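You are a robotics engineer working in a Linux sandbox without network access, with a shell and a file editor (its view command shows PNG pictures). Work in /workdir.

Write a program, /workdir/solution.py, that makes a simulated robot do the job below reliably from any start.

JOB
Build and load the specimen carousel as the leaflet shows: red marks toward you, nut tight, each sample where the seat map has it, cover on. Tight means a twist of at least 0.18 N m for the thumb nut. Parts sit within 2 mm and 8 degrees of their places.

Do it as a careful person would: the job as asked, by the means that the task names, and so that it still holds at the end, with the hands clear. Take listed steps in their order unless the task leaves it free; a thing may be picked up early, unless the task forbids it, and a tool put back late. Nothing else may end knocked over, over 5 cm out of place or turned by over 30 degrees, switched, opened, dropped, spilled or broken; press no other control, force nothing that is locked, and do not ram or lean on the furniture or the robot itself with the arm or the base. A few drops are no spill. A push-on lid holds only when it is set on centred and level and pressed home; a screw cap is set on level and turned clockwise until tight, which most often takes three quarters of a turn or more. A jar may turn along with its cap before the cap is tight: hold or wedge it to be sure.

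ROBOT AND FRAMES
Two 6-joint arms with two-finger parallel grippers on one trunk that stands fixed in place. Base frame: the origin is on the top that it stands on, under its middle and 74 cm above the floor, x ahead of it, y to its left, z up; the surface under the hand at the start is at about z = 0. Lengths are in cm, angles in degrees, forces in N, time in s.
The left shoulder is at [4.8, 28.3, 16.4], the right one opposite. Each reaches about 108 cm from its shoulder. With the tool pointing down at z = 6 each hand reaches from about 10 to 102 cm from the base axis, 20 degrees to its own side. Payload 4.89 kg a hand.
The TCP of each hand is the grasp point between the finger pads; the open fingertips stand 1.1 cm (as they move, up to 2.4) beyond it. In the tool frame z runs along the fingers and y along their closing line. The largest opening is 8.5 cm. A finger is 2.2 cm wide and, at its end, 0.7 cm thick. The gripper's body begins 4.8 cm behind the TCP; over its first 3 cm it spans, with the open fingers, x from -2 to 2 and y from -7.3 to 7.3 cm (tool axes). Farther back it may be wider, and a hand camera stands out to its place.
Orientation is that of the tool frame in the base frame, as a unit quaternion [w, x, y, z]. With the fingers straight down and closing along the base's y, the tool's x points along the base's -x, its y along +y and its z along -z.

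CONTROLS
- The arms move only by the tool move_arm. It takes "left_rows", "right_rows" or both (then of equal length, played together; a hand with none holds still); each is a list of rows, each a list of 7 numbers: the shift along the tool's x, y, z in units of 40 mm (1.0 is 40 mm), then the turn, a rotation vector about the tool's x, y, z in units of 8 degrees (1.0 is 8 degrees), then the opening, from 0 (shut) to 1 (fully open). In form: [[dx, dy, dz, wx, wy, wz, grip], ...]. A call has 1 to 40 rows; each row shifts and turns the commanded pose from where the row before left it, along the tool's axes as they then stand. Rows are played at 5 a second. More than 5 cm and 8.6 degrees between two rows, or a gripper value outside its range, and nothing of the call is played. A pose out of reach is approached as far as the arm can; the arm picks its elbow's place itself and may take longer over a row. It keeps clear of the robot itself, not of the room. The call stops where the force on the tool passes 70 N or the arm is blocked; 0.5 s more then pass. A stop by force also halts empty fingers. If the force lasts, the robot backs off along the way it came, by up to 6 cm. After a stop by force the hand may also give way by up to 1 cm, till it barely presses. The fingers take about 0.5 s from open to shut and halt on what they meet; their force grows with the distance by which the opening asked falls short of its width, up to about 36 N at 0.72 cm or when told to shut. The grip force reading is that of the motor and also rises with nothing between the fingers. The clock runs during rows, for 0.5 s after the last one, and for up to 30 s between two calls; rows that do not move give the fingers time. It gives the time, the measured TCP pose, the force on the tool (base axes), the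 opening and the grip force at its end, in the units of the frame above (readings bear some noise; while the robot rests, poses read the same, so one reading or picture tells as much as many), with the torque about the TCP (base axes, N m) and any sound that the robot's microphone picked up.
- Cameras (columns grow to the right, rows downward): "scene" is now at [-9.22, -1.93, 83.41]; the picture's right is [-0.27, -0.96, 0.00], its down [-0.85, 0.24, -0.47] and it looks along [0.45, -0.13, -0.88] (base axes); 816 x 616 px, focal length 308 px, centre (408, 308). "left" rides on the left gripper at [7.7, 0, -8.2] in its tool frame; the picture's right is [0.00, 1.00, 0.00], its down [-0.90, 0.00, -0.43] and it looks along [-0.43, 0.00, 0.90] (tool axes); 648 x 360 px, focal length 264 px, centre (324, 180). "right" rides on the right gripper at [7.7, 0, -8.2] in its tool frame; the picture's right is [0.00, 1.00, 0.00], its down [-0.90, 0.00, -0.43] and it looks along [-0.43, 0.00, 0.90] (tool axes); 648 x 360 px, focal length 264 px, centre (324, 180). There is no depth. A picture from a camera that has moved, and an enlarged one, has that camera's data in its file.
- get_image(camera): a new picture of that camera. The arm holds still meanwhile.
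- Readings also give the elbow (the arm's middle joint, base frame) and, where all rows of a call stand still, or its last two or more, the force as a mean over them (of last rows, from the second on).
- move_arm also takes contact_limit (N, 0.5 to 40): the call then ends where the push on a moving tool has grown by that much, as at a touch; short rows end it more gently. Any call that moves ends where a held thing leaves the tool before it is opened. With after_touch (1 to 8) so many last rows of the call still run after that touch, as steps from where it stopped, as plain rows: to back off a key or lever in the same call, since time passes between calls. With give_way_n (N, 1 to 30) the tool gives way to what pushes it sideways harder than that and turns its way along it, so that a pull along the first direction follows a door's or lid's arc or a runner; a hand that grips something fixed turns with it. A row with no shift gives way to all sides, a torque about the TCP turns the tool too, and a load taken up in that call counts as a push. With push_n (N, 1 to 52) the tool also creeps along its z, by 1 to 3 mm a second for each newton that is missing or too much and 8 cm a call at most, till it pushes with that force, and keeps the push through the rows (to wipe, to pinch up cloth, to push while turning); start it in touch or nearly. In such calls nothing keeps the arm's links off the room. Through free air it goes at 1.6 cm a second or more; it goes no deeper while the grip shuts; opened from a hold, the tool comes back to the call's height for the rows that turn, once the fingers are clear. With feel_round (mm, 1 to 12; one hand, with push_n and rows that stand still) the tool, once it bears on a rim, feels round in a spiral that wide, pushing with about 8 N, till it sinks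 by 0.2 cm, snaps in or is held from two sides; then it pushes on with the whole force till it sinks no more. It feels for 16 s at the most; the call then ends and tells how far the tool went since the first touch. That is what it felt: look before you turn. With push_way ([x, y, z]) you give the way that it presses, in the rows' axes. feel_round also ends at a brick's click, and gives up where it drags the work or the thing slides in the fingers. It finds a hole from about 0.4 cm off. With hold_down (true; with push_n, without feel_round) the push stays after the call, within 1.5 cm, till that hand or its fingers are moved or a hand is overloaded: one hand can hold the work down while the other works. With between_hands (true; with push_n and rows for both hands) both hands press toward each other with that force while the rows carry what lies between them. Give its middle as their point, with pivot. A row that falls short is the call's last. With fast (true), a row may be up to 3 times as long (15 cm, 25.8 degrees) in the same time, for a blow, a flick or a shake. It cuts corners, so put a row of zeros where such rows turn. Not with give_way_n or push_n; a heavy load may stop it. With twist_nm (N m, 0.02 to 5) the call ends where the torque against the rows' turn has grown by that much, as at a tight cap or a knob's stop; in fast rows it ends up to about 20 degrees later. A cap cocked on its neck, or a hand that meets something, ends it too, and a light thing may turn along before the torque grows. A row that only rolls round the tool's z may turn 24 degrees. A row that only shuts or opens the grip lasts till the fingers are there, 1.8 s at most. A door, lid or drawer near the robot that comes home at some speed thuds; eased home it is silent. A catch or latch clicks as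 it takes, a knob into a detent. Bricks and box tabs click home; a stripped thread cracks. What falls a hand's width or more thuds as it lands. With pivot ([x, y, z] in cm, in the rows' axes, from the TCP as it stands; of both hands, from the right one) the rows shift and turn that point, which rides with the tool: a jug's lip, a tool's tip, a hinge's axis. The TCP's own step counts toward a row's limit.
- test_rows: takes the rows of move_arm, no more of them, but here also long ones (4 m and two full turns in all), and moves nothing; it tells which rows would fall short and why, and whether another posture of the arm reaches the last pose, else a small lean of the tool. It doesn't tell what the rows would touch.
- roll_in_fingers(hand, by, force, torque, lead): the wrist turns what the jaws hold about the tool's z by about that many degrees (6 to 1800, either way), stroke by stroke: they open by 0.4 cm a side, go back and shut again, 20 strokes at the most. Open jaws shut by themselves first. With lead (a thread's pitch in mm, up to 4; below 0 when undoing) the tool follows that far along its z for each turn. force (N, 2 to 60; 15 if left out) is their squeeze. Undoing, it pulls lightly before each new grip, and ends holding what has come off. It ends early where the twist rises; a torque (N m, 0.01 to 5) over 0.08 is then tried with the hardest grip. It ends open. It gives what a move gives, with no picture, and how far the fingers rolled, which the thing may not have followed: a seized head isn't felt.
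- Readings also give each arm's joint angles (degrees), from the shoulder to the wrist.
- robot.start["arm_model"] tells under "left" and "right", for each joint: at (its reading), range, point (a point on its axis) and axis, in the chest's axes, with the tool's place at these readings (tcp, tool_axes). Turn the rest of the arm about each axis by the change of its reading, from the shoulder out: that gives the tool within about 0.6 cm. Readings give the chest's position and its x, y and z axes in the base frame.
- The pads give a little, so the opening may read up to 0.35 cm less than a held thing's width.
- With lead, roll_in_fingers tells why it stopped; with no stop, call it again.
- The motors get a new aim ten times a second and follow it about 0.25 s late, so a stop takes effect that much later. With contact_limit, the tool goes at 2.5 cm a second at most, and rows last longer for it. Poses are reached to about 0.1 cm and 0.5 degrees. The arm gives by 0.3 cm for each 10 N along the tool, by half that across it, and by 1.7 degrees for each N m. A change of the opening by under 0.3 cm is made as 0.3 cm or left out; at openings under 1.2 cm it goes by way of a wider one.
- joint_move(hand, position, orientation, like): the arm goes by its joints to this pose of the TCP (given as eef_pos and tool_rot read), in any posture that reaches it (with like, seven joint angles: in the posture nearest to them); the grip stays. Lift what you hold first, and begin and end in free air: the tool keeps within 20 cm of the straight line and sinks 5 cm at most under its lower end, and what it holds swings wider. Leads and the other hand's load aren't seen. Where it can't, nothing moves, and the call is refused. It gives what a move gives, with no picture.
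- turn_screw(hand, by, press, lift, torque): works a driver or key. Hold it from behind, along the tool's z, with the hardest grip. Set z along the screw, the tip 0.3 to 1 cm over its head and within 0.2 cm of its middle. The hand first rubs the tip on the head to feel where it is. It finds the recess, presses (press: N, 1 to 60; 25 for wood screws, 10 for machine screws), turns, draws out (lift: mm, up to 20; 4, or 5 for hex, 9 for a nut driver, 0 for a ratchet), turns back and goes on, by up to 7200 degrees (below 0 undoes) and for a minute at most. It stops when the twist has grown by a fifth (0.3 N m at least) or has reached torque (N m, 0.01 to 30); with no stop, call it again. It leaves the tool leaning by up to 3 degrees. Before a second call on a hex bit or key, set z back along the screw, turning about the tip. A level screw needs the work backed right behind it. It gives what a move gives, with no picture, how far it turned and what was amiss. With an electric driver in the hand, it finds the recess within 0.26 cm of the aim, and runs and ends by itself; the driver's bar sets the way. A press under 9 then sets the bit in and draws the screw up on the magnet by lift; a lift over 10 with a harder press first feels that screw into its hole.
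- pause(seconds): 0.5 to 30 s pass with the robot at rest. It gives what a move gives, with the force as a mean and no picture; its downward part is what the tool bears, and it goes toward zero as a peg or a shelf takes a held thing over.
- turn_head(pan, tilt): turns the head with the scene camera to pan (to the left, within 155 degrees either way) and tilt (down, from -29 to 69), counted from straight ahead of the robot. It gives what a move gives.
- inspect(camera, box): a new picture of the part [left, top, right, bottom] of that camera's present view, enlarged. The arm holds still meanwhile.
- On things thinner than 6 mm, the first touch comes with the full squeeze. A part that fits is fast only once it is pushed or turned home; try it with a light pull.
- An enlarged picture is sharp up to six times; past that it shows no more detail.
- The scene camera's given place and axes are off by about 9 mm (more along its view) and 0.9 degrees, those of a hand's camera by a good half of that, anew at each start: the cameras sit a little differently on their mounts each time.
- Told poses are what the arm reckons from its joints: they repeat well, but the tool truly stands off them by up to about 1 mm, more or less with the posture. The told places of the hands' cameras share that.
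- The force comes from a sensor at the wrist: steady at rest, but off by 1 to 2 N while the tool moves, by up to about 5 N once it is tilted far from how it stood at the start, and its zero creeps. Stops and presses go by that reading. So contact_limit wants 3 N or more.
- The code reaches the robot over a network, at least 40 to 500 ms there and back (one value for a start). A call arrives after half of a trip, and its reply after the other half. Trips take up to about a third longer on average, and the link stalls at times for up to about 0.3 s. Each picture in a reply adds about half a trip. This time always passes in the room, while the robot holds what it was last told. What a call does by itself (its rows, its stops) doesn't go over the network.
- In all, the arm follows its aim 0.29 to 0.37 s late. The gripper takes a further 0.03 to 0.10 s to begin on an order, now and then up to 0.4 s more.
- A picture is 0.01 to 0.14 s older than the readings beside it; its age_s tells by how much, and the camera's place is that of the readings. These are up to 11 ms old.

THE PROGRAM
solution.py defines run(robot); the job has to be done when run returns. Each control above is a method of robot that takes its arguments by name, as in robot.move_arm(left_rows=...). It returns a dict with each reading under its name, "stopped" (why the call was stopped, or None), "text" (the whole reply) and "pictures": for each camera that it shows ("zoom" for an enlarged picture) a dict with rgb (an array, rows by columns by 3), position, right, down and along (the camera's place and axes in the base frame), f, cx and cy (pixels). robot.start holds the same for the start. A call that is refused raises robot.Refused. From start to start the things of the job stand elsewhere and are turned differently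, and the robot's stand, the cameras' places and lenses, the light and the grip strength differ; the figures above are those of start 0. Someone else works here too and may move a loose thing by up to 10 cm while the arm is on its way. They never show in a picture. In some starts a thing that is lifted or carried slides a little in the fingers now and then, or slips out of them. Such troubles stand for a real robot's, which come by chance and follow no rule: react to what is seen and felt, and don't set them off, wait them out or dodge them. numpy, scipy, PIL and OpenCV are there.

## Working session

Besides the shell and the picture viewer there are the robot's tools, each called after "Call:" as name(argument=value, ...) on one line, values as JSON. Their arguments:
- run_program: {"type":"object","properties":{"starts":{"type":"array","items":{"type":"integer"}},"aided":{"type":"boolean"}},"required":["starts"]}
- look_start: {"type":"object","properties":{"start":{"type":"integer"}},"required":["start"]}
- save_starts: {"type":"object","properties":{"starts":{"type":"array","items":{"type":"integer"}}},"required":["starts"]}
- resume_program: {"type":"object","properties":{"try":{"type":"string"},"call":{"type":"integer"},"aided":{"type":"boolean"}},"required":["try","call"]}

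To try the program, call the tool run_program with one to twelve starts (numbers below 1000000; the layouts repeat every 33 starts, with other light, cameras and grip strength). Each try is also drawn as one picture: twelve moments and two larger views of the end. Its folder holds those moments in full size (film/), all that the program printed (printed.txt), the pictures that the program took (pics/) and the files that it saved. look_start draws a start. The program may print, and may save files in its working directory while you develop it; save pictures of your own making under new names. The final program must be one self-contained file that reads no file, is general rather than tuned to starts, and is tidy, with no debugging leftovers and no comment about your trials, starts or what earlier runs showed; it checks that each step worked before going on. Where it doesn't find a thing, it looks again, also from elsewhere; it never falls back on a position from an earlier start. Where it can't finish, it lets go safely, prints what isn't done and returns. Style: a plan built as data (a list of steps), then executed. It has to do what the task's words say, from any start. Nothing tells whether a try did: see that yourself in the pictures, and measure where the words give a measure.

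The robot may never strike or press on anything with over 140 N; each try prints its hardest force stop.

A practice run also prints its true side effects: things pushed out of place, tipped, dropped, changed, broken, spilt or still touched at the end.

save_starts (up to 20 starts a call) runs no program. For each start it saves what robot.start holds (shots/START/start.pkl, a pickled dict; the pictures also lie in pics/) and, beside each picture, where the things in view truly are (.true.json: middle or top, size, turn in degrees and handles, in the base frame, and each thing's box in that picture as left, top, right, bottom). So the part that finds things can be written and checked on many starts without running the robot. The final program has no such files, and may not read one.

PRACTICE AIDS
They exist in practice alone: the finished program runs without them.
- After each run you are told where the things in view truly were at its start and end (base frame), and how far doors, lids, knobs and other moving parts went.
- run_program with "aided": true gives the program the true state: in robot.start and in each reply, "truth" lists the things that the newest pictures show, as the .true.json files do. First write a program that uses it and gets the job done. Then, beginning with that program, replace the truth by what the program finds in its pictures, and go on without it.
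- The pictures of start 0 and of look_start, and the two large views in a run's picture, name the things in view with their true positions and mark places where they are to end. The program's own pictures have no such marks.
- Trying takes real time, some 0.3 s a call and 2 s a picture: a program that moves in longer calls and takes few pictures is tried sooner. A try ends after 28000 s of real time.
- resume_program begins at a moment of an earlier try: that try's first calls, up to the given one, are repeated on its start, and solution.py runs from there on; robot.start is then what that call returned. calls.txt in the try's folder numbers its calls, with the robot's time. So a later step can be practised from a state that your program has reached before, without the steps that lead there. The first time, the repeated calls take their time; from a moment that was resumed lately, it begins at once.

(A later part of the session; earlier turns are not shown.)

```bash
cd /workdir; cat src/55_cell.py src/75_survey.py src/50_hand.py
```

```text
# ---------------------------------------------------------------- both arms among the things

PARKS = [np.array([pan, lift, elbow, lift + elbow, 90, roll], float) for lift, elbow in ((-20, 100), (-5, 35))
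         for pan in (15, -10, -35, -70, -105, -135, -160) for roll in (0, 90)]


class Cell:
    """The two hands, and what is known of the table."""

    def __init__(self, robot):
        self.hands = [Hand(robot, "right"), Hand(robot, "left")]
        self.troubles = Trouble, robot.Refused
        self.where, self.mounted, self.last_seen, self.misfits = {}, [], {}, {}
        self.dice, self.setbacks, self.unknown = np.random.default_rng(0), 0, []

    def other(self, hand):
        return self.hands[hand is self.hands[0]]

    def loose(self):
        return [kind for kind in PARTS if kind in self.where and kind not in self.mounted]

    def missing(self):
        return [kind for kind in (RACK, *PARTS) if kind not in self.where]

    def lose(self, kind):
        self.last_seen[kind] = kind.middle(self.where.pop(kind))

    def doubt(self):
        """A random cost that grows with the setbacks in a step, so that no failed choice is made for ever."""
        return 0.4 * self.setbacks * self.dice.random()

    def solids(self, without=()):
        known = [solid for kind, pose in self.where.items() if kind not in without for solid in kind.solids(pose)]
        return [TABLE, *MAST, *BOUNDS, *self.unknown, *known]

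    def space(self, hand, bulk=None, without=(), parked=False):
        """With parked, only the other arm's foot counts, since the rest of it can make way."""
        other = self.other(hand).balls()
        return Space(hand.side, hand.bulk() if bulk is None else bulk, self.solids(without), other[:4] if parked else other)

    def parks(self, hand, needed, wished):
        """Poses at which the arm is clear of the needed balls and, if it may be, of the wished ones; the best first."""
        found = []
        for joints in PARKS:
            pose, *links = arm_at(hand.side, joints)
            arm = np.vstack([*links, placed_balls(pose, hand.bulk())])[4:]
            if ball_gap(arm, needed) > 2.5:
                effort = np.abs(joints - hand.joints) @ [1, 1, 1, 0, 0, 0.3]
                found.append((effort + 40 * max(0.0, 7 - ball_gap(arm, wished)), pose))
        return [pose for _, pose in sorted(found, key=lambda entry: entry[0])]

    def drive(self, hand, goal):
        """Takes the first clear route that the arm can follow; False if there is none."""
        for path in islice(self.space(hand).routes(hand.pose, goal), 6):
            if not path or hand.can_follow(path):
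                if not hand.follow(path):
                    raise Trouble(f"the {hand.side} arm was stopped on its way")
                return True
        return False

    def reach(self, hand, goal, ahead=()):
        """Brings the tool to the goal, with the other arm clear of the way and of the poses ahead; False if it can't."""
        other, space = self.other(hand), self.space(hand, parked=True)
        path = next(space.routes(hand.pose, goal), None)
        if path is None:
            return False
        needed, wished = (space.arm_balls([hand.pose, *poses, *ahead]) for poses in ([goal], path))
        if ball_gap(other.balls(), wished) > 6:
            return self.drive(hand, goal)
        return (any(self.drive(other, park) and self.drive(hand, goal) for park in self.parks(other, needed, wished)[:5])
                or ball_gap(other.balls(), needed) > 2 and self.drive(hand, goal))

    def travel(self, hand, goal, ahead=()):
        if not self.reach(hand, goal, ahead):
            raise Trouble(f"no clear way for the {hand.side} arm")

    def furnished(self, hand, view):
        """The view with the other arm, the mast and the boards in the way."""
        tall = MAST + [solid for board in BOARDS if board in self.where for solid in board.solids(self.where[board])]
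        view = view.behind([solid.blocker(0.3) for solid in tall])
        view.balls = np.vstack([view.balls, self.other(hand).balls()])
        return view

    def look_at(self, hand, points, border=0.5):
        return self.furnished(hand, hand.enlarge(hand.box_round(np.atleast_2d(points), border)))

    def viewpoints(self, points, distance, hands, taken):
        """Hands and poses from which the points show, the best first; eyes taken before are avoided."""
        middle, found = points.mean(0), []
        for hand in hands:
            space = self.space(hand, parked=True)
            for yaw, pitch in product(range(0, 360, 30), (0, 18, -18)):
                turned = pose_of(rotation=tool_down(yaw, pitch))
                pose = shifted(turned, middle - place(turned @ hand.camera, distance * unit([0, -0.12, 1])))
                if space.room([pose]) < 1.5:
                    continue
                view = self.furnished(hand, hand.view_from(pose))
                view.balls = np.vstack([view.balls[:-len(hand.balls())], space.other])
                alike = max((unit(eye - middle) @ unit(view.eye - middle) for eye in taken), default=0.0)
                effort = np.abs(joints_for(hand.side, pose) - hand.joints) @ [1, 1, 1, 0, 0, 0.5]
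                merit = view.resolves(points).mean() - 3 * max(0.0, alike - 0.82) - effort / 1500 - abs(pitch) / 500
                found.append((merit, hand, pose))
        return [(hand, pose) for _, hand, pose in sorted(found, key=lambda entry: -entry[0])]

    def face(self, points, distance, hands=None, taken=()):
        """Brings a camera to where it sees the points, and tells whose it is."""
        for hand, pose in self.viewpoints(np.atleast_2d(points), distance, hands or self.hands, taken)[:6]:
            if self.reach(hand, pose):
                return hand
        raise Trouble("no camera can be brought to look there")
# ---------------------------------------------------------------- getting to know the table

LOOKOUTS = [([50, -22, 50], 90), ([35, -22, 50], 90), ([65, -22, 45], 90)]
SURVEY_OPENING = 2.0


def find_stand(cell):
    """Looks down from high up with both hands till the stand is found; gives each hand's whole and enlarged view."""
    for hand in cell.hands:
        hand.opening = SURVEY_OPENING
        hand.move(lifted(hand.pose, max(1.0, 40 - hand.pose[2, 3])), 4.4)
    for point, yaw in LOOKOUTS:
        for hand in cell.hands:
            mirror = MIRROR[hand.side]
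            cell.travel(hand, mirror @ pose_of(point, tool_down(yaw, -8)) @ mirror)
        wholes = [cell.furnished(hand, hand.picture()) for hand in cell.hands]
        rough = find_plate(wholes, grid((50, 0), (45, 40), 0.5))
        views = [cell.look_at(hand, STAND.outside(rough), 1.5) for hand in cell.hands]
        fits = [(view, spot_stand(view, rough @ upright((0, 0, 0), flip))) for view in views for flip in (0, 180)]
        view, pose = max(fits, key=lambda entry: evidence(entry[0], STAND.shape, entry[1]))
        front, back = (evidence(view, STAND.shape, turned) for turned in spun(pose, 180))
        if agreement(view, STAND.shape, pose) > 0.55 and front > back + 2:
            cell.where[STAND] = upright(pose[:3, 3] * [1, 1, 0], yaw_of(pose))
            return wholes, views
    raise Trouble("the stand isn't to be seen")


def calibrate_camera(cell, hand, far_view):
    """Finds how the hand's camera sits on its mount, and its colour cast, from views of the stand."""
    marks, views, sights, eyes = STAND.outside(cell.where[STAND]), [far_view], [], []
    while views or len(eyes) < 7:
        if not views:
            cell.face(marks, 21, [hand], eyes[-3:])
            views.append(cell.look_at(hand, marks, 1.5))
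            eyes.append(views[0].eye)
        view = views.pop()
        seen = spot_stand(view, cell.where[STAND])
        if agreement(view, STAND.shape, seen) > 0.55:
            sights.append((view, seen))
        if len(sights) == 4:
            hand.mount[:], cell.where[STAND] = calibrate(sights, cell.where[STAND])
            table = table_colour(hand.picture(), cell.where[STAND])
            hand.cast[:] = np.exp(contrast(table, TABLE_COLOUR)[0])
            return
    raise Trouble("the stand doesn't show clearly enough")


def survey(cell):
    """Finds the stand and the boards, and how the cameras sit."""
    cell.where, cell.unknown = {}, [Solid.standing(pose_of([70, 0, 0]), 0, 27, (44, 50))]
    wholes, far_views = find_stand(cell)
    cell.where.update(find_boards(wholes, cell.where[STAND]))
    cell.unknown = [Solid.standing(np.eye(4), 0, 6, (200, 200)), *beyond_boards(cell.where[STAND])]
    for hand, view in zip(cell.hands, far_views):
        calibrate_camera(cell, hand, view)
    cell.where.update(find_boards(wholes, cell.where[STAND]))


def find_parts(cell):
    explore(cell, cell.where[STAND][:3, 3], (32, 60))
    cell.unknown = beyond_boards(cell.where[STAND])
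# ---------------------------------------------------------------- one hand

class Trouble(Exception):
    """A step didn't work out."""


class Hand:
    """One arm with its gripper and its camera."""

    def __init__(self, robot, side):
        self.robot, self.side = robot, side
        self.read(robot.start)
        self.opening = min(self.width, FULL_OPENING)
        picture = self.robot.start["pictures"].get(side) or robot.get_image(camera=side)["pictures"][side]
        self.lens = picture
        self.camera = inverse(self.pose) @ View(picture).told
        self.mount, self.cast = np.eye(4), np.ones(3)
        self.held, self.hold = None, None

    def read(self, reply):
        side = self.side
        rotation = Rotation.from_quat(np.roll(reply[f"{side}_tool_rot"], -1)).as_matrix()
        self.pose = pose_of(reply[f"{side}_eef_pos"], rotation)
        self.joints = np.delete(reply[f"{side}_joint angles"], 2)
        self.width = reply[f"{side}_width"]
        self.force = np.array(reply[f"{side}_wrist_force"], float)
        self.torque = np.array(reply[f"{side}_ft_torque"], float)
        self.stopped = reply.get("stopped")
        return reply

    def rows(self, path):
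        grip = float(np.clip(self.opening / FULL_OPENING, 0, 1))
        steps = [inverse(a) @ b for a, b in zip([self.pose] + path, path)]
        return [[*map(float, step[:3, 3] / 4), *map(float, turn_vector(step[:3, :3]) / 8), grip] for step in steps]

    def send(self, rows, **options):
        return self.read(self.robot.move_arm(**{f"{self.side}_rows": rows}, **options))

    def can_follow(self, path):
        stride = math.ceil(len(path) / 39)
        rows = self.rows(path[::-1][::stride][::-1])
        return not any("fall short" in key for key in self.robot.test_rows(**{f"{self.side}_rows": rows}))

    def follow(self, path, **options):
        """Plays the path, and tells whether the tool came to its end."""
        if not path:
            return True
        rows = self.rows(path)
        for first in range(0, len(rows), 40):
            self.send(rows[first:first + 40], **options)
            self.check_hold()
            if self.stopped:
                return False
        miss = inverse(self.pose) @ path[-1]
        return np.linalg.norm(miss[:3, 3]) < 1.2 and np.linalg.norm(turn_vector(miss[:3, :3])) < 4

    def move(self, goal, shift=3.0, **options):
        return self.follow(straight(self.pose, goal, shift), **options)

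    def set_opening(self, opening):
        self.opening = opening
        self.send(self.rows([self.pose]))

    def press(self, force, **options):
        """Presses straight down, however the tool leans."""
        self.send(self.rows([self.pose] * 2), push_n=force, push_way=(-self.pose[2, :3]).tolist(), **options)
        self.check_hold()

    def check_hold(self):
        if self.held and self.width < 0.7:
            raise Trouble(f"the {self.held.name} slipped out of the fingers")

    def bulk(self):
        """The gripper and what it holds, as balls in the tool's frame."""
        load = [] if self.held is None else [placed_balls(self.hold, self.held.hull)]
        return np.vstack([hand_balls(max(self.opening, self.width)), *load])

    def balls(self):
        _, *links = arm_at(self.side, self.joints)
        return np.vstack([*links, placed_balls(self.pose, self.bulk())])

    def view_from(self, pose, picture=None):
        """The picture as taken from this pose of the tool, with the gripper and the arm in the way."""
        tip, half = finger_length(self.width), self.width / 2
        view = View(self.lens if picture is None else picture)
        view.told, view.mount, view.cast = pose @ self.camera, self.mount, self.cast
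        view.blockers = [Convex.prism(rectangle(x, y, (0, sign * (half + out))), low, high).placed(pose, 0.05)
                         for sign in (-1, 1) for x, y, out, low, high in (
                             (1.1, 0.36, 0.36, tip - 3.8, tip), (0.8, 0.67, 0.67, tip - 3.8, tip - 0.6),
                             (1.9, 2.5, 2.3, -8, tip - 3.4))]
        joints = self.joints if pose is self.pose else joints_for(self.side, pose)
        view.balls = np.vstack(arm_at(self.side, joints)[1:3])
        return view

    def enlarge(self, box):
        reply = self.robot.inspect(camera=self.side, box=[int(edge) for edge in box])
        return self.view_from(self.pose, reply["pictures"]["zoom"])

    def picture(self):
        return self.view_from(self.pose, self.robot.get_image(camera=self.side)["pictures"][self.side])

    def box_round(self, points, border):
        """The smallest box of the picture's own proportions that takes in the points."""
        whole = self.view_from(self.pose)
        pixels = whole.project(points)
        spare = border * whole.scale(points.mean(0))
        low, high = np.maximum(pixels.min(0) - spare, 0), np.minimum(pixels.max(0) + spare, whole.size)
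        steps = np.gcd(*whole.size)
        size = whole.size // steps * np.clip(math.ceil(np.max((high - low) / whole.size) * steps), steps // 6, steps)
        corner = np.clip(np.round((low + high - size) / 2), 0, whole.size - size)
        return [*corner, *(corner + size)]
```

```bash
cd /workdir; cat src/80_moves.py; cat src/20_shapes.py
```

```text
# ---------------------------------------------------------------- choosing a move

SPARES_TO_PICK, SPARE_TO_LET_GO = (1.1, 0.6), 0.6
HOVER, STEEPEST_LEAN, HIGHEST_DROP = 5.0, 44.0, 0.42
PITCHES = (0, -12, 12, -24, 24, -33, 33, -41, 41)
SIGHT_LINE = np.array([[7.7 * share, 0, 1.5 - (9.7 + HOVER) * share, 0.7] for share in np.linspace(0.15, 0.9, 9)])
RACK_HOLES = [(x, 4.5 * y, RACK_TOP - PIN_TOP) for x in (-2.3, 2.3) for y in range(-2, 3)]


@dataclass(eq=False)
class Grip:
    tool: np.ndarray     # the tool's pose in the part's frame
    width: float
    pitch: float = 0.0   # how far the tool leans from the part's axis
    cost: float = 0.0
    lay: float = None    # the tool's lean for laying the part on the table, where it can't be stood upright
    play: float = 0.35   # how far the width may turn out otherwise
    spare: float = 0.0   # how much wider the fingers open on their way to it

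    def fingers(self, spare):
        return np.vstack([finger_balls(self.width), finger_balls(self.width + spare)])


@dataclass(eq=False)
class Place:
    pose: np.ndarray
    floor: float         # the level that the fingertips can't pass
    onto: Kind = None    # what takes the part up; None for the table
    cost: float = 0.0


@dataclass(eq=False)
class Move:
    hand: Hand
    kind: Kind
    grip: Grip
    place: Place


def backed(tool, by):
    return tool @ pose_of([0, 0, -by])


def lean_of(tool):
    return 180 - tilt_of(tool)


def pinch(level, yaw, pitch, width, deeper=0.0, aside=0.0, cost=0.0, lay=None):
    """The grip whose fingertips reach so much deeper than the level on the part's axis."""
    rotation = tool_down(yaw, pitch)
    point = UP * level + rotation @ [aside, 0, deeper - finger_length(width)]
    return Grip(pose_of(point, rotation), width, pitch, cost + abs(aside) / 2, lay)


def standing_grips(kind, yaws):
    fit = FITS[kind]
    if kind.is_sample:
        return [pinch(fit.level, yaw, 0, fit.width, deeper, 0, cost) for yaw in yaws[0] + np.arange(0, 360, 6)
                for deeper, cost in ((0.35, 0.0), (0.13, 0.5))] + [
            pinch(fit.level, yaw, pitch, fit.width, 0.2, aside, 0.6 + abs(pitch) / 20)
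            for yaw in yaws for pitch in PITCHES for aside in (-0.5, 0, 0.5)]
    widths = {0: 5.4, 90: 4.6, 180: 5.4, 270: 4.6} if kind is SHUTTLE else dict.fromkeys(yaws, fit.width)
    return [pinch(fit.lowest + 0.22 + (1.1 - abs(pitch) / 90) * math.sin(math.radians(abs(pitch))), yaw, pitch, width,
                  0, -pitch / 90, abs(pitch) / 15) for yaw, width in widths.items() for pitch in PITCHES]


def tipping_grips(kind, tilt, yaws):
    """Grips on a thing that lies on its side or top, with which the hand can tip it over to its next rest."""
    fit, rest = FITS[kind], (110 if tilt > 140 else 43) if kind.is_sample else (100 if tilt > 140 else 15)
    return [pinch(fit.level, yaw, sign * (tilt - lean), fit.width, 0.2, aside, abs(lean - 33) / 30, sign * (tilt - lean - rest))
            for yaw in yaws for sign in (-1, 1) for lean in (24, 33, 41) for aside in (-0.7, -0.25, 0, 0.25, 0.7)]


def rough_grips(kind, pose, yaws):
    """Upright grips at any turn on a thing that lies aslant. They serve only to carry it to a freer spot."""
    width = max(FITS[kind].width, 2.2)
    point = [*kind.middle(pose)[:2], kind.outside(pose)[:, 2].min() + 0.25 + finger_length(width)]
    return [Grip(inverse(pose) @ pose_of(point, tool_down(yaw)) @ pose_of([aside, 0, 0]), width, 90, 5 + abs(aside), 0, width - 1)
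            for yaw in yaws for aside in (-0.6, 0, 0.6)]


def grips(kind, pose):
    """The grips that may serve for the part as it lies."""
    tilt, yaws = tilt_of(pose), heading(pose[2, :2]) + np.arange(0, 360, 15)
    rough = rough_grips(kind, pose, yaws) if kind in SMALL and tilt > 20 else []
    return rough + (tipping_grips(kind, tilt, yaws) if tilt > 65 else standing_grips(kind, yaws))


def joint_travel(first, last):
    return float(np.abs(first - last) @ [1, 1, 1, 0.3, 0.3, 0.5])


def arm_costs(space, *stages):
    """How awkward it is for the arm to pass through the stages, each a list of poses; infinite where it can't."""
    room = np.min([space.rooms(poses) for poses in stages], 0)
    costs = np.where(room > 0.4, np.maximum(0, 2.5 - room) / 2, np.inf)
    for index in np.flatnonzero(np.isfinite(costs)):
        joints = joints_for(space.side, stages[0][index])
        slack = np.minimum(joints - JOINT_LOW, JOINT_HIGH - joints)
        costs[index] += np.maximum(0, 1 - slack / [10, 10, 8, 15, 15, 25]).sum()
    return costs


def picks(cell, kind, without=(), beside=()):
    """The ways to take the part, as triples of a cost, a hand and a grip, the best first."""
    pose = cell.where[kind]
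    solids = cell.solids([kind, *without]) + list(beside)
    options = [grip for grip in grips(kind, pose) if lean_of(pose @ grip.tool) < STEEPEST_LEAN]
    found = []
    for width in {grip.width for grip in options}:
        group = [grip for grip in options if grip.width == width]
        tools = np.array([pose @ grip.tool for grip in group])
        wide, narrow = (np.min([clearances(solids, backed(tools, by), group[0].fingers(spare))
                                for by in (0, 1.5, 3, HOVER)], 0) for spare in SPARES_TO_PICK)
        tight = (wide < 0.3) & (narrow > wide + 0.1) & [grip.play < 0.5 for grip in group]
        for grip, spare in zip(group, np.take(SPARES_TO_PICK, tight)):
            grip.spare = spare
        room = np.where(tight, np.minimum(narrow, 0.3), wide)
        group, tools, room = list(compress(group, room > 0.12)), tools[room > 0.12], room[room > 0.12]
        if not group:
            continue
        low_view = np.maximum(0, 0.75 - tools[:, 2, :3] @ unit([7.7, 0, -10.5 - HOVER]))
        costs = [grip.cost for grip in group] + 1.5 * np.maximum(0, 0.9 - room) + 5 * low_view
        costs += [4 * max(0.0, 0.2 - lowest_of(tool, finger_balls(width))) for tool in tools]
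        costs += np.clip(2 * (0.2 - clearances(solids, tools, SIGHT_LINE)), 0, 1.5)
        for hand in cell.hands:
            space = Space(hand.side, GRIPPER_BODY, solids, cell.other(hand).balls()[:4])
            totals = costs + arm_costs(space, tools, backed(tools, HOVER))
            found += [(total + joint_travel(hand.joints, joints_for(hand.side, tool)) / 600, hand, grip)
                      for total, tool, grip in zip(totals, tools, group) if np.isfinite(total)]
    return sorted(((cost + cell.doubt(), hand, grip) for cost, hand, grip in found), key=lambda entry: entry[0])


def drop_of(place, grip):
    """How far above its place the part still is when the fingertips reach the floor."""
    return max(0.0, place.floor - lowest_of(place.pose @ grip.tool, finger_balls(grip.width)))


def best_place(cell, hand, kind, grip, places, start, without=()):
    """The cost of the best of the places for this grip, and that place."""
    places = [place for place in places if lean_of(place.pose @ grip.tool) < STEEPEST_LEAN]
    drops = np.array([drop_of(place, grip) for place in places])
    if not places or drops.min() > HIGHEST_DROP:
        return np.inf, None
    solids = cell.solids([kind, *without])
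    tools = np.array([lifted(place.pose @ grip.tool, drop + 0.12) for place, drop in zip(places, drops)])
    room = clearances(solids, tools, grip.fingers(SPARE_TO_LET_GO))
    costs = [place.cost for place in places] + 4 * np.maximum(0, 0.45 - room) + 3 * np.maximum(0, drops - 0.2)
    order = []
    for index in np.flatnonzero((room > 0.1) & (drops <= HIGHEST_DROP)):
        joints = joints_for(hand.side, tools[index])
        if joints is not None:
            order.append((costs[index] + joint_travel(start, joints) / 600, index))
    space = Space(hand.side, GRIPPER_BODY, solids, cell.other(hand).balls()[:4])
    best = np.inf, None
    for cost, index in sorted(order):
        if cost > best[0] - 0.1:
            break
        tool = tools[index]
        turns = [tool @ upright((0, 0, 0), roll) for roll in (-60, 60) if kind is NUT and places[index].onto]
        cost += arm_costs(space, [tool], [lookout(kind, places[index], tool)], *zip(turns))[0]
        best = min(best, (cost, places[index]), key=lambda entry: entry[0])
    return best


def lookout(kind, place, tool):
    """Where the hand looks at its load and at the place before it sets the load down."""
    fit = FITS[kind]
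    return lifted(tool, fit.above) @ pose_of([-fit.aside, 0, 0]) if place.onto else lifted(tool, 2)


def best_move(cell, kind, places_for, without=()):
    """The cheapest way to bring the part to one of the places that its grip allows, or None."""
    least, move, tried = np.inf, None, 0
    for cost, hand, grip in picks(cell, kind, without):
        tried += move is not None
        if cost > least - 0.25 or tried > 60:
            break
        start = joints_for(hand.side, cell.where[kind] @ grip.tool)
        more, place = best_place(cell, hand, kind, grip, places_for(grip), start, without)
        if cost + more < least:
            least, move = cost + more, Move(hand, kind, grip, place)
    return move


def seats(cell, kind):
    """For a grip, the part's places on the carousel."""
    onto = FITS[kind].onto
    seat = cell.where[onto] @ inverse(onto.seat) @ kind.seat
    places = [Place(pose, seat[2, 3] + PIN_TOP * kind.is_sample, onto) for pose in spun(seat, kind.period)]
    return lambda grip: [] if abs(grip.pitch) > FITS[kind].lean else places


def free_spots(cell, kind, around):
    """Costs and points of clear places on the table, away from the stand."""
    stand = cell.where[STAND]
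    points = grid(place(stand, [3, 2.5, 0]), (18, 36), 2, 1.0).reshape(-1, 3)
    tall = [solid for solid in cell.solids([kind]) if solid.top > 0] + [Solid.standing(stand, 0, 9, radius=9)]
    room = np.minimum(solid_gaps(tall, np.c_[points, np.full(len(points), kind.radius)]),
                      cdist(points[:, :2], SHOULDER[:2] * [[1, 1], [1, -1]]).min(1) - 18 - kind.radius)
    costs = np.where(room > 1.2, 0.25 * np.maximum(0, 8 - room) + cdist(points, [around])[:, 0] / 60, np.inf)
    found = []
    while len(found) < 6 and np.isfinite(costs.min()):
        point = points[costs.argmin()]
        found.append((costs.min(), point))
        costs[np.linalg.norm(points - point, axis=1) < 7] = np.inf
    return found


def rack_places(cell, kind):
    """The free holes in the rack that the turret won't overhang."""
    others = [solid for other in cell.loose() for solid in other.solids(cell.where[other])] + [TABLE]
    places = []
    for hole in RACK_HOLES if RACK in cell.where else ():
        pose = cell.where[RACK] @ pose_of(hole)
        distance = gap(pose[:3, 3], cell.where[STAND][:3, 3])
        if distance > 12 and solid_gaps(others, np.array([[*kind.middle(pose) + 0.5 * UP, 2]]))[0] > 0:
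            places += [Place(turned, pose[2, 3] + PIN_TOP, RACK, distance / 40) for turned in spun(pose, 30)]
    return places


def asides(cell, kind, around):
    """For a grip, the places where the part can wait. An upright sample waits in the rack."""
    spots, holes = free_spots(cell, kind, around), rack_places(cell, kind)

    def places_for(grip):
        if grip.lay is None and kind.is_sample:
            return holes
        rotations = [turn(UP, yaw) if grip.lay is None else tool_down(yaw, grip.lay) @ grip.tool[:3, :3].T
                     for yaw in range(0, 360, 30)]
        return [Place(kind.laid(rotation, point, 0.0), 0.0, None, cost) for cost, point in spots for rotation in rotations]

    return places_for


def move_aside(cell, kind):
    """A move that sets the part aside, or first a loose part that hems it in; None if there is none."""
    middle = kind.middle(cell.where[kind])
    near = sorted((other for other in cell.loose() if other is not kind),
                  key=lambda other: gap(other.middle(cell.where[other]), middle) - other.radius)
    for count in range(6):
        move = best_move(cell, kind, asides(cell, kind, middle), near[:count])
        if move and count:
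            other = near[count - 1]
            move = best_move(cell, other, asides(cell, other, 2 * other.middle(cell.where[other]) - middle))
        if move:
            return move
    return None


def move_toward_seat(cell, kind):
    return best_move(cell, kind, seats(cell, kind)) or move_aside(cell, kind)


def would_be_covered(cell, kind):
    """Whether the loaded turret would keep the hands from the part."""
    stand = cell.where[STAND]
    distance = gap(kind.middle(cell.where[kind]), stand[:3, 3]) - TURRET.radius - kind.radius
    if not 1 < distance < 12:
        return distance <= 1
    carousel = Solid.standing(stand, TURRET_LEVEL, NUT.seat[2, 3] + NUT_TOP, radius=TURRET.radius)
    before, after = (min((cost for cost, *_ in picks(cell, kind, cell.loose(), beside)), default=9.0)
                     for beside in ((), [carousel]))
    return after > before + 0.8
# ---------------------------------------------------------------- the parts
# Each part's frame has its origin under its middle and, once in place, x toward the back.

STAND_HALF, STAND_PLATE, STAND_TOP, DOWEL_TOP = (4.45, 6.12), 1.0, 3.5, 4.5
SHUTTLE_TOP, POST_TOP, INDEX_AT = 1.4, 5.5, 1.85
SLEEVE_TOP, NUT_TOP = 1.2, 1.2
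FLANGE_TOP, PLATE_TOP, HUB_TOP, SEAT_CIRCLE = 0.17, 0.8, 2.0, 4.3
PIN_TOP, DISC_TOP, SAMPLE_TOP, DISC_RADIUS = 0.84, 1.2, 2.07, 0.95
COVER_TOP, KNOB_TOP = 3.7, 5.4
RACK_TOP = 1.6
TABLE_COLOUR = np.array([160.0, 145.0, 112.0])
DOWELS = ((-0.6, 1.7), (-0.6, -1.7))


def stand_shape():
    shape = Shape(0.2).prism(rectangle(*STAND_HALF), 0, STAND_PLATE, foot=False)
    shape.prism(rectangle(2.36, 2.95), STAND_PLATE, STAND_TOP - 0.03)
    for screw in rectangle(3.5, 5.2):
        shape.ring(0.44, 1.25, screw)
    for at, radius in zip(DOWELS, (0.29, 0.19)):
        shape.barrel(radius, STAND_TOP, DOWEL_TOP - 0.11, at, foot=False).ring(radius - 0.11, DOWEL_TOP, at)
    return shape


def rack_shape():
    shape = Shape(0.3).prism(rectangle(4.4, 11.2), 0, RACK_TOP, foot=False)
    for x in (-2.3, 2.3):
        for y in range(-2, 3):
            shape.ring(0.17, RACK_TOP, (x, 4.5 * y))
    return shape


def shuttle_shape():
    shape = Shape(0.12).prism(rectangle(2.3, 2.7), 0, SHUTTLE_TOP, foot=False)
    for at, radius in zip(DOWELS, (0.34, 0.24)):
        shape.ring(radius, SHUTTLE_TOP, at)
    shape.barrel(0.4, SHUTTLE_TOP, POST_TOP - 0.15, foot=False, top=False).ring(0.3, POST_TOP)
    shape.barrel(0.2, SHUTTLE_TOP, 3.58, (INDEX_AT, 0), foot=False, top=False)
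    return shape.ring(0.08, 3.73, (INDEX_AT, 0))


def turret_shape():
    sunk = PLATE_TOP - 0.12
    shape = Shape(0.2).barrel(6.02, 0, FLANGE_TOP, foot=False).barrel(5.6, FLANGE_TOP, sunk, top=False)
    shape.ring(5.59, PLATE_TOP).barrel(1.22, PLATE_TOP, HUB_TOP).ring(0.43, HUB_TOP)
    for at, bore in [((INDEX_AT, 0), 0.23)] + [(seat, 0.17) for seat in circle(SEAT_CIRCLE, 10)]:
        shape.ring(bore + 0.08, PLATE_TOP, at).ring(bore, sunk, at)
    return shape


def turret_marks():
    """What tells the turret's seats apart: the index hole and the red arrow."""
    shape = Shape(0.07).ring(0.31, PLATE_TOP, (INDEX_AT, 0)).ring(0.23, PLATE_TOP - 0.12, (INDEX_AT, 0))
    for side in (-1, 1):
        shape.line([-2.3, 0, PLATE_TOP], [-1.35, side * 0.5, PLATE_TOP])
    shape.bodies.append(Convex.prism(circle(1.22, 24), PLATE_TOP, HUB_TOP))
    return shape


def sleeve_shape():
    shape = Shape(0.08).barrel(1.1, 0.02, SLEEVE_TOP - 0.04)
    return shape.ring(1.07, SLEEVE_TOP).ring(0.515, SLEEVE_TOP).ring(0.515, 0)


def nut_shape():
    """Its hole has the wider chamfer underneath."""
    shape = Shape(0.08).barrel(1.33, 0.1, NUT_TOP - 0.1)
    return shape.ring(1.22, NUT_TOP).ring(0.463, NUT_TOP).ring(1.22, 0).ring(0.535, 0)


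def cover_shape():
    shape = Shape(0.15).barrel(1.08, COVER_TOP, KNOB_TOP - 0.15, top=False).ring(0.95, KNOB_TOP)
    return shape.ring(6.0, COVER_TOP).ring(5.66, COVER_TOP - 0.23).ring(6.0, 0).ring(5.66, 0)


@cache
def sample_shape(sides):
    """With so many sides to its crystal: 0 for a round one, and None for the cup."""
    shape = Shape(0.07).barrel(0.16, 0, PIN_TOP, top=False).barrel(DISC_RADIUS, PIN_TOP, DISC_TOP)
    if sides is None:
        return shape.barrel(0.74, DISC_TOP, SAMPLE_TOP).ring(0.25, SAMPLE_TOP)
    if sides:
        return shape.prism(circle(0.82, sides) @ turn(UP, 90)[:2, :2], DISC_TOP, SAMPLE_TOP)
    return shape.barrel(0.74, DISC_TOP, SAMPLE_TOP)


@dataclass(eq=False)
class Kind:
    """A kind of thing: its edges, the room it takes up, and where it belongs on the stand."""
    name: str
    shape: Shape
    body: tuple                # layers of (low, high, half sizes, radius)
    seat: np.ndarray = None    # its final pose in the stand's frame
    period: float = 0.0        # the turn after which it looks the same; 0 for a round thing
    colour: tuple = None       # of a small thing; a sample's is that of its crystal
    tilts: tuple = (0,)        # at which it can come to rest

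    @property
    def height(self):
        return self.body[-1][1]

    @property
    def radius(self):
        return max(math.hypot(*half) + radius for _, _, half, radius in self.body)

    @property
    def is_sample(self):
        return self in SAMPLES

    def middle(self, pose):
        return place(pose, UP * self.height / 2)

    def solids(self, pose):
        return [Solid.standing(pose, *layer) for layer in self.body]

    def laid(self, rotation, middle, floor):
        """The pose that is turned so and rests on the floor, with its middle over that point."""
        pose = pose_of(middle - rotation @ UP * self.height / 2, rotation)
        return lifted(pose, floor - self.outside(pose)[:, 2].min())

    def outside(self, pose):
        return place(pose, self.hull[:, :3])

    @cached_property
    def rests(self):
        """For each tilt at which it can rest, the rotations in which it may lie so."""
        spins = np.arange(0, self.period or 1, 15 if self.is_sample else 3)
        return [[turn(bearing(side), tilt) @ turn(UP, spin) for side in range(0, 360 if tilt % 180 else 1, 18)
                 for spin in spins] for tilt in self.tilts]

    @cached_property
    def hull(self):
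        """Points on its outside, as balls with no radius."""
        rims = [(circle(radius, 12) if radius else rectangle(*half), z)
                for low, high, half, radius in self.body for z in (low, high)]
        return np.vstack([np.c_[rim, np.full(len(rim), z), np.zeros(len(rim))] for rim, z in rims])


def round_layer(low, high, radius):
    return low, high, (0, 0), radius


def sample_kind(name, seat, sides, colour):
    spot = SEAT_CIRCLE * bearing(180 + 36 * (seat - 1)) + UP * (TURRET_LEVEL + PLATE_TOP - PIN_TOP)
    body = (round_layer(0, PIN_TOP, 0.16), round_layer(PIN_TOP, DISC_TOP, DISC_RADIUS),
            round_layer(DISC_TOP, SAMPLE_TOP, 0.8))
    return Kind(name, sample_shape(sides), body, pose_of(spot), 360 / sides if sides else 0.0, colour, (0, 41, 106, 180))


TURRET_LEVEL = STAND_TOP + SHUTTLE_TOP + SLEEVE_TOP
STAND = Kind("stand", stand_shape(), ((0, STAND_PLATE, STAND_HALF, 0), (0, STAND_TOP, (2.4, 3.0), 0),
                                      (0, DOWEL_TOP, (0.9, 2.0), 0)), np.eye(4), 360)
RACK = Kind("rack", rack_shape(), ((0, RACK_TOP, (4.4, 11.2), 0),), period=180)
SHUTTLE = Kind("shuttle", shuttle_shape(), ((0, SHUTTLE_TOP, (2.3, 2.7), 0), (0, 3.8, (2.0, 0.3), 0),
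                                            round_layer(0, POST_TOP, 0.4)), pose_of(UP * STAND_TOP), 360)
SLEEVE = Kind("sleeve", sleeve_shape(), (round_layer(0, SLEEVE_TOP, 1.1),), pose_of(UP * (STAND_TOP + SHUTTLE_TOP)),
              colour=(198, 162, 49), tilts=(0, 90))
TURRET = Kind("turret", turret_shape(), (round_layer(0, PLATE_TOP, 6.03), round_layer(0, HUB_TOP, 1.21)),
              pose_of(UP * TURRET_LEVEL), 360)
NUT = Kind("thumb nut", nut_shape(), (round_layer(0, NUT_TOP, 1.33),), pose_of(UP * (TURRET_LEVEL + HUB_TOP)),
           colour=(68, 66, 63), tilts=(0, 90, 180))
COVER = Kind("cover", cover_shape(), (round_layer(0, COVER_TOP, 6.0), round_layer(0, KNOB_TOP, 1.07)),
             pose_of(UP * (TURRET_LEVEL + FLANGE_TOP)))
SAMPLES = [sample_kind(name, seat, sides, colour) for seat, (name, sides, colour) in enumerate([
    ("beam current cup", None, (163, 161, 154)),
    ("garnet", 6, (183, 57, 52)),
    ("alumina", 0, (223, 221, 211)),
    ("malachite", 4, (61, 145, 71)),
    ("sulphur", 5, (212, 197, 45)),
    ("graphite", 0, (53, 50, 47)),
    ("rhodonite", 4, (219, 144, 172)),
    ("azurite", 5, (60, 95, 189)),
    ("carnelian", 4, (220, 115, 40)),
    ("fluorite", 6, (113, 61, 157)),
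], 1)]
CUP, SMALL = SAMPLES[0], [SLEEVE, NUT, *SAMPLES]
PARTS = [SHUTTLE, SLEEVE, TURRET, NUT, *SAMPLES, COVER]


@dataclass
class Fit:
    """How a part is held and how it goes on."""
    width: float     # between the fingers
    lowest: float    # the level on the part that the fingertips stay above
    level: float     # where it is pinched when it lies on its side
    onto: Kind       # the part whose picture tells where the seat is
    entry: float     # the height above the seat at which it may first touch
    engaged: float   # the height below which it has gone in
    above: float     # the height from which the hand looks at the seat
    aside: float     # how far the hand draws its load out of the way for that
    lean: float      # how far the tool may lean as it goes on


FITS = {SHUTTLE: Fit(5.4, 0.08, 0.7, STAND, 1.0, 0.6, 2.4, 5, 30),
        SLEEVE: Fit(2.2, 0, 0.6, SHUTTLE, 4.1, 3.0, 5.3, 0, 30),
        TURRET: Fit(2.42, PLATE_TOP, 1.4, SHUTTLE, 2.9, 0.85, 4.3, 7, 30),
        NUT: Fit(2.6, 0, 0.6, TURRET, 0.9, 1.1, 2.1, 0, 4),
        COVER: Fit(2.14, COVER_TOP, 4.5, TURRET, 0.7, 0.4, 4.5, 7, 30),
        **dict.fromkeys(SAMPLES, Fit(2 * DISC_RADIUS, 0, (PIN_TOP + DISC_TOP) / 2, TURRET, PIN_TOP, 0.56, 2.3, 0, 18))}


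@dataclass(eq=False)
class Board:
    """A card that leans back over its foot plate."""
    half: tuple
    top: float
    lean: float

    def solids(self, pose):
        card = pose @ pose_of([-self.half[0], 0, 0], turn([0, 1, 0], self.lean)) @ pose_of([0.3, 0, 0])
        return [Solid.standing(pose, 0, 0.4, self.half),
                Solid.standing(card, 0, self.top / math.cos(math.radians(self.lean)), (0.3, self.half[1])),
                Solid.standing(pose @ pose_of([self.half[0] - 3.5, 0, 0]), 0, 18, (3.5, self.half[1]))]

    def rim(self, inset):
        """Points that far inside the card's foot and sides."""
        depth, width = self.half
        foot = [[inset - depth, y, 0] for y in np.linspace(2 - width, width - 2, 16)]
        slope = math.tan(math.radians(self.lean))
        return np.array(foot + [[z * slope - depth, side * (width - inset), z] for z in CARD_LEVELS for side in (-1, 1)])


CARD_LEVELS = (3, 6, 9, 12, 15, 18, 21, 24)
BOARDS = LEAFLET, SEAT_MAP = Board((9.65, 21.0), 26.6, 29.0), Board((8.2, 12.0), 25.7, 26.5)


def beyond_boards(stand):
    """The card of the next workplace, which stands back to back with the leaflet."""
    return Board((9.65, 20.3), 25.6, 29.0).solids(stand @ upright((52.3, 0, 0), 180))
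```

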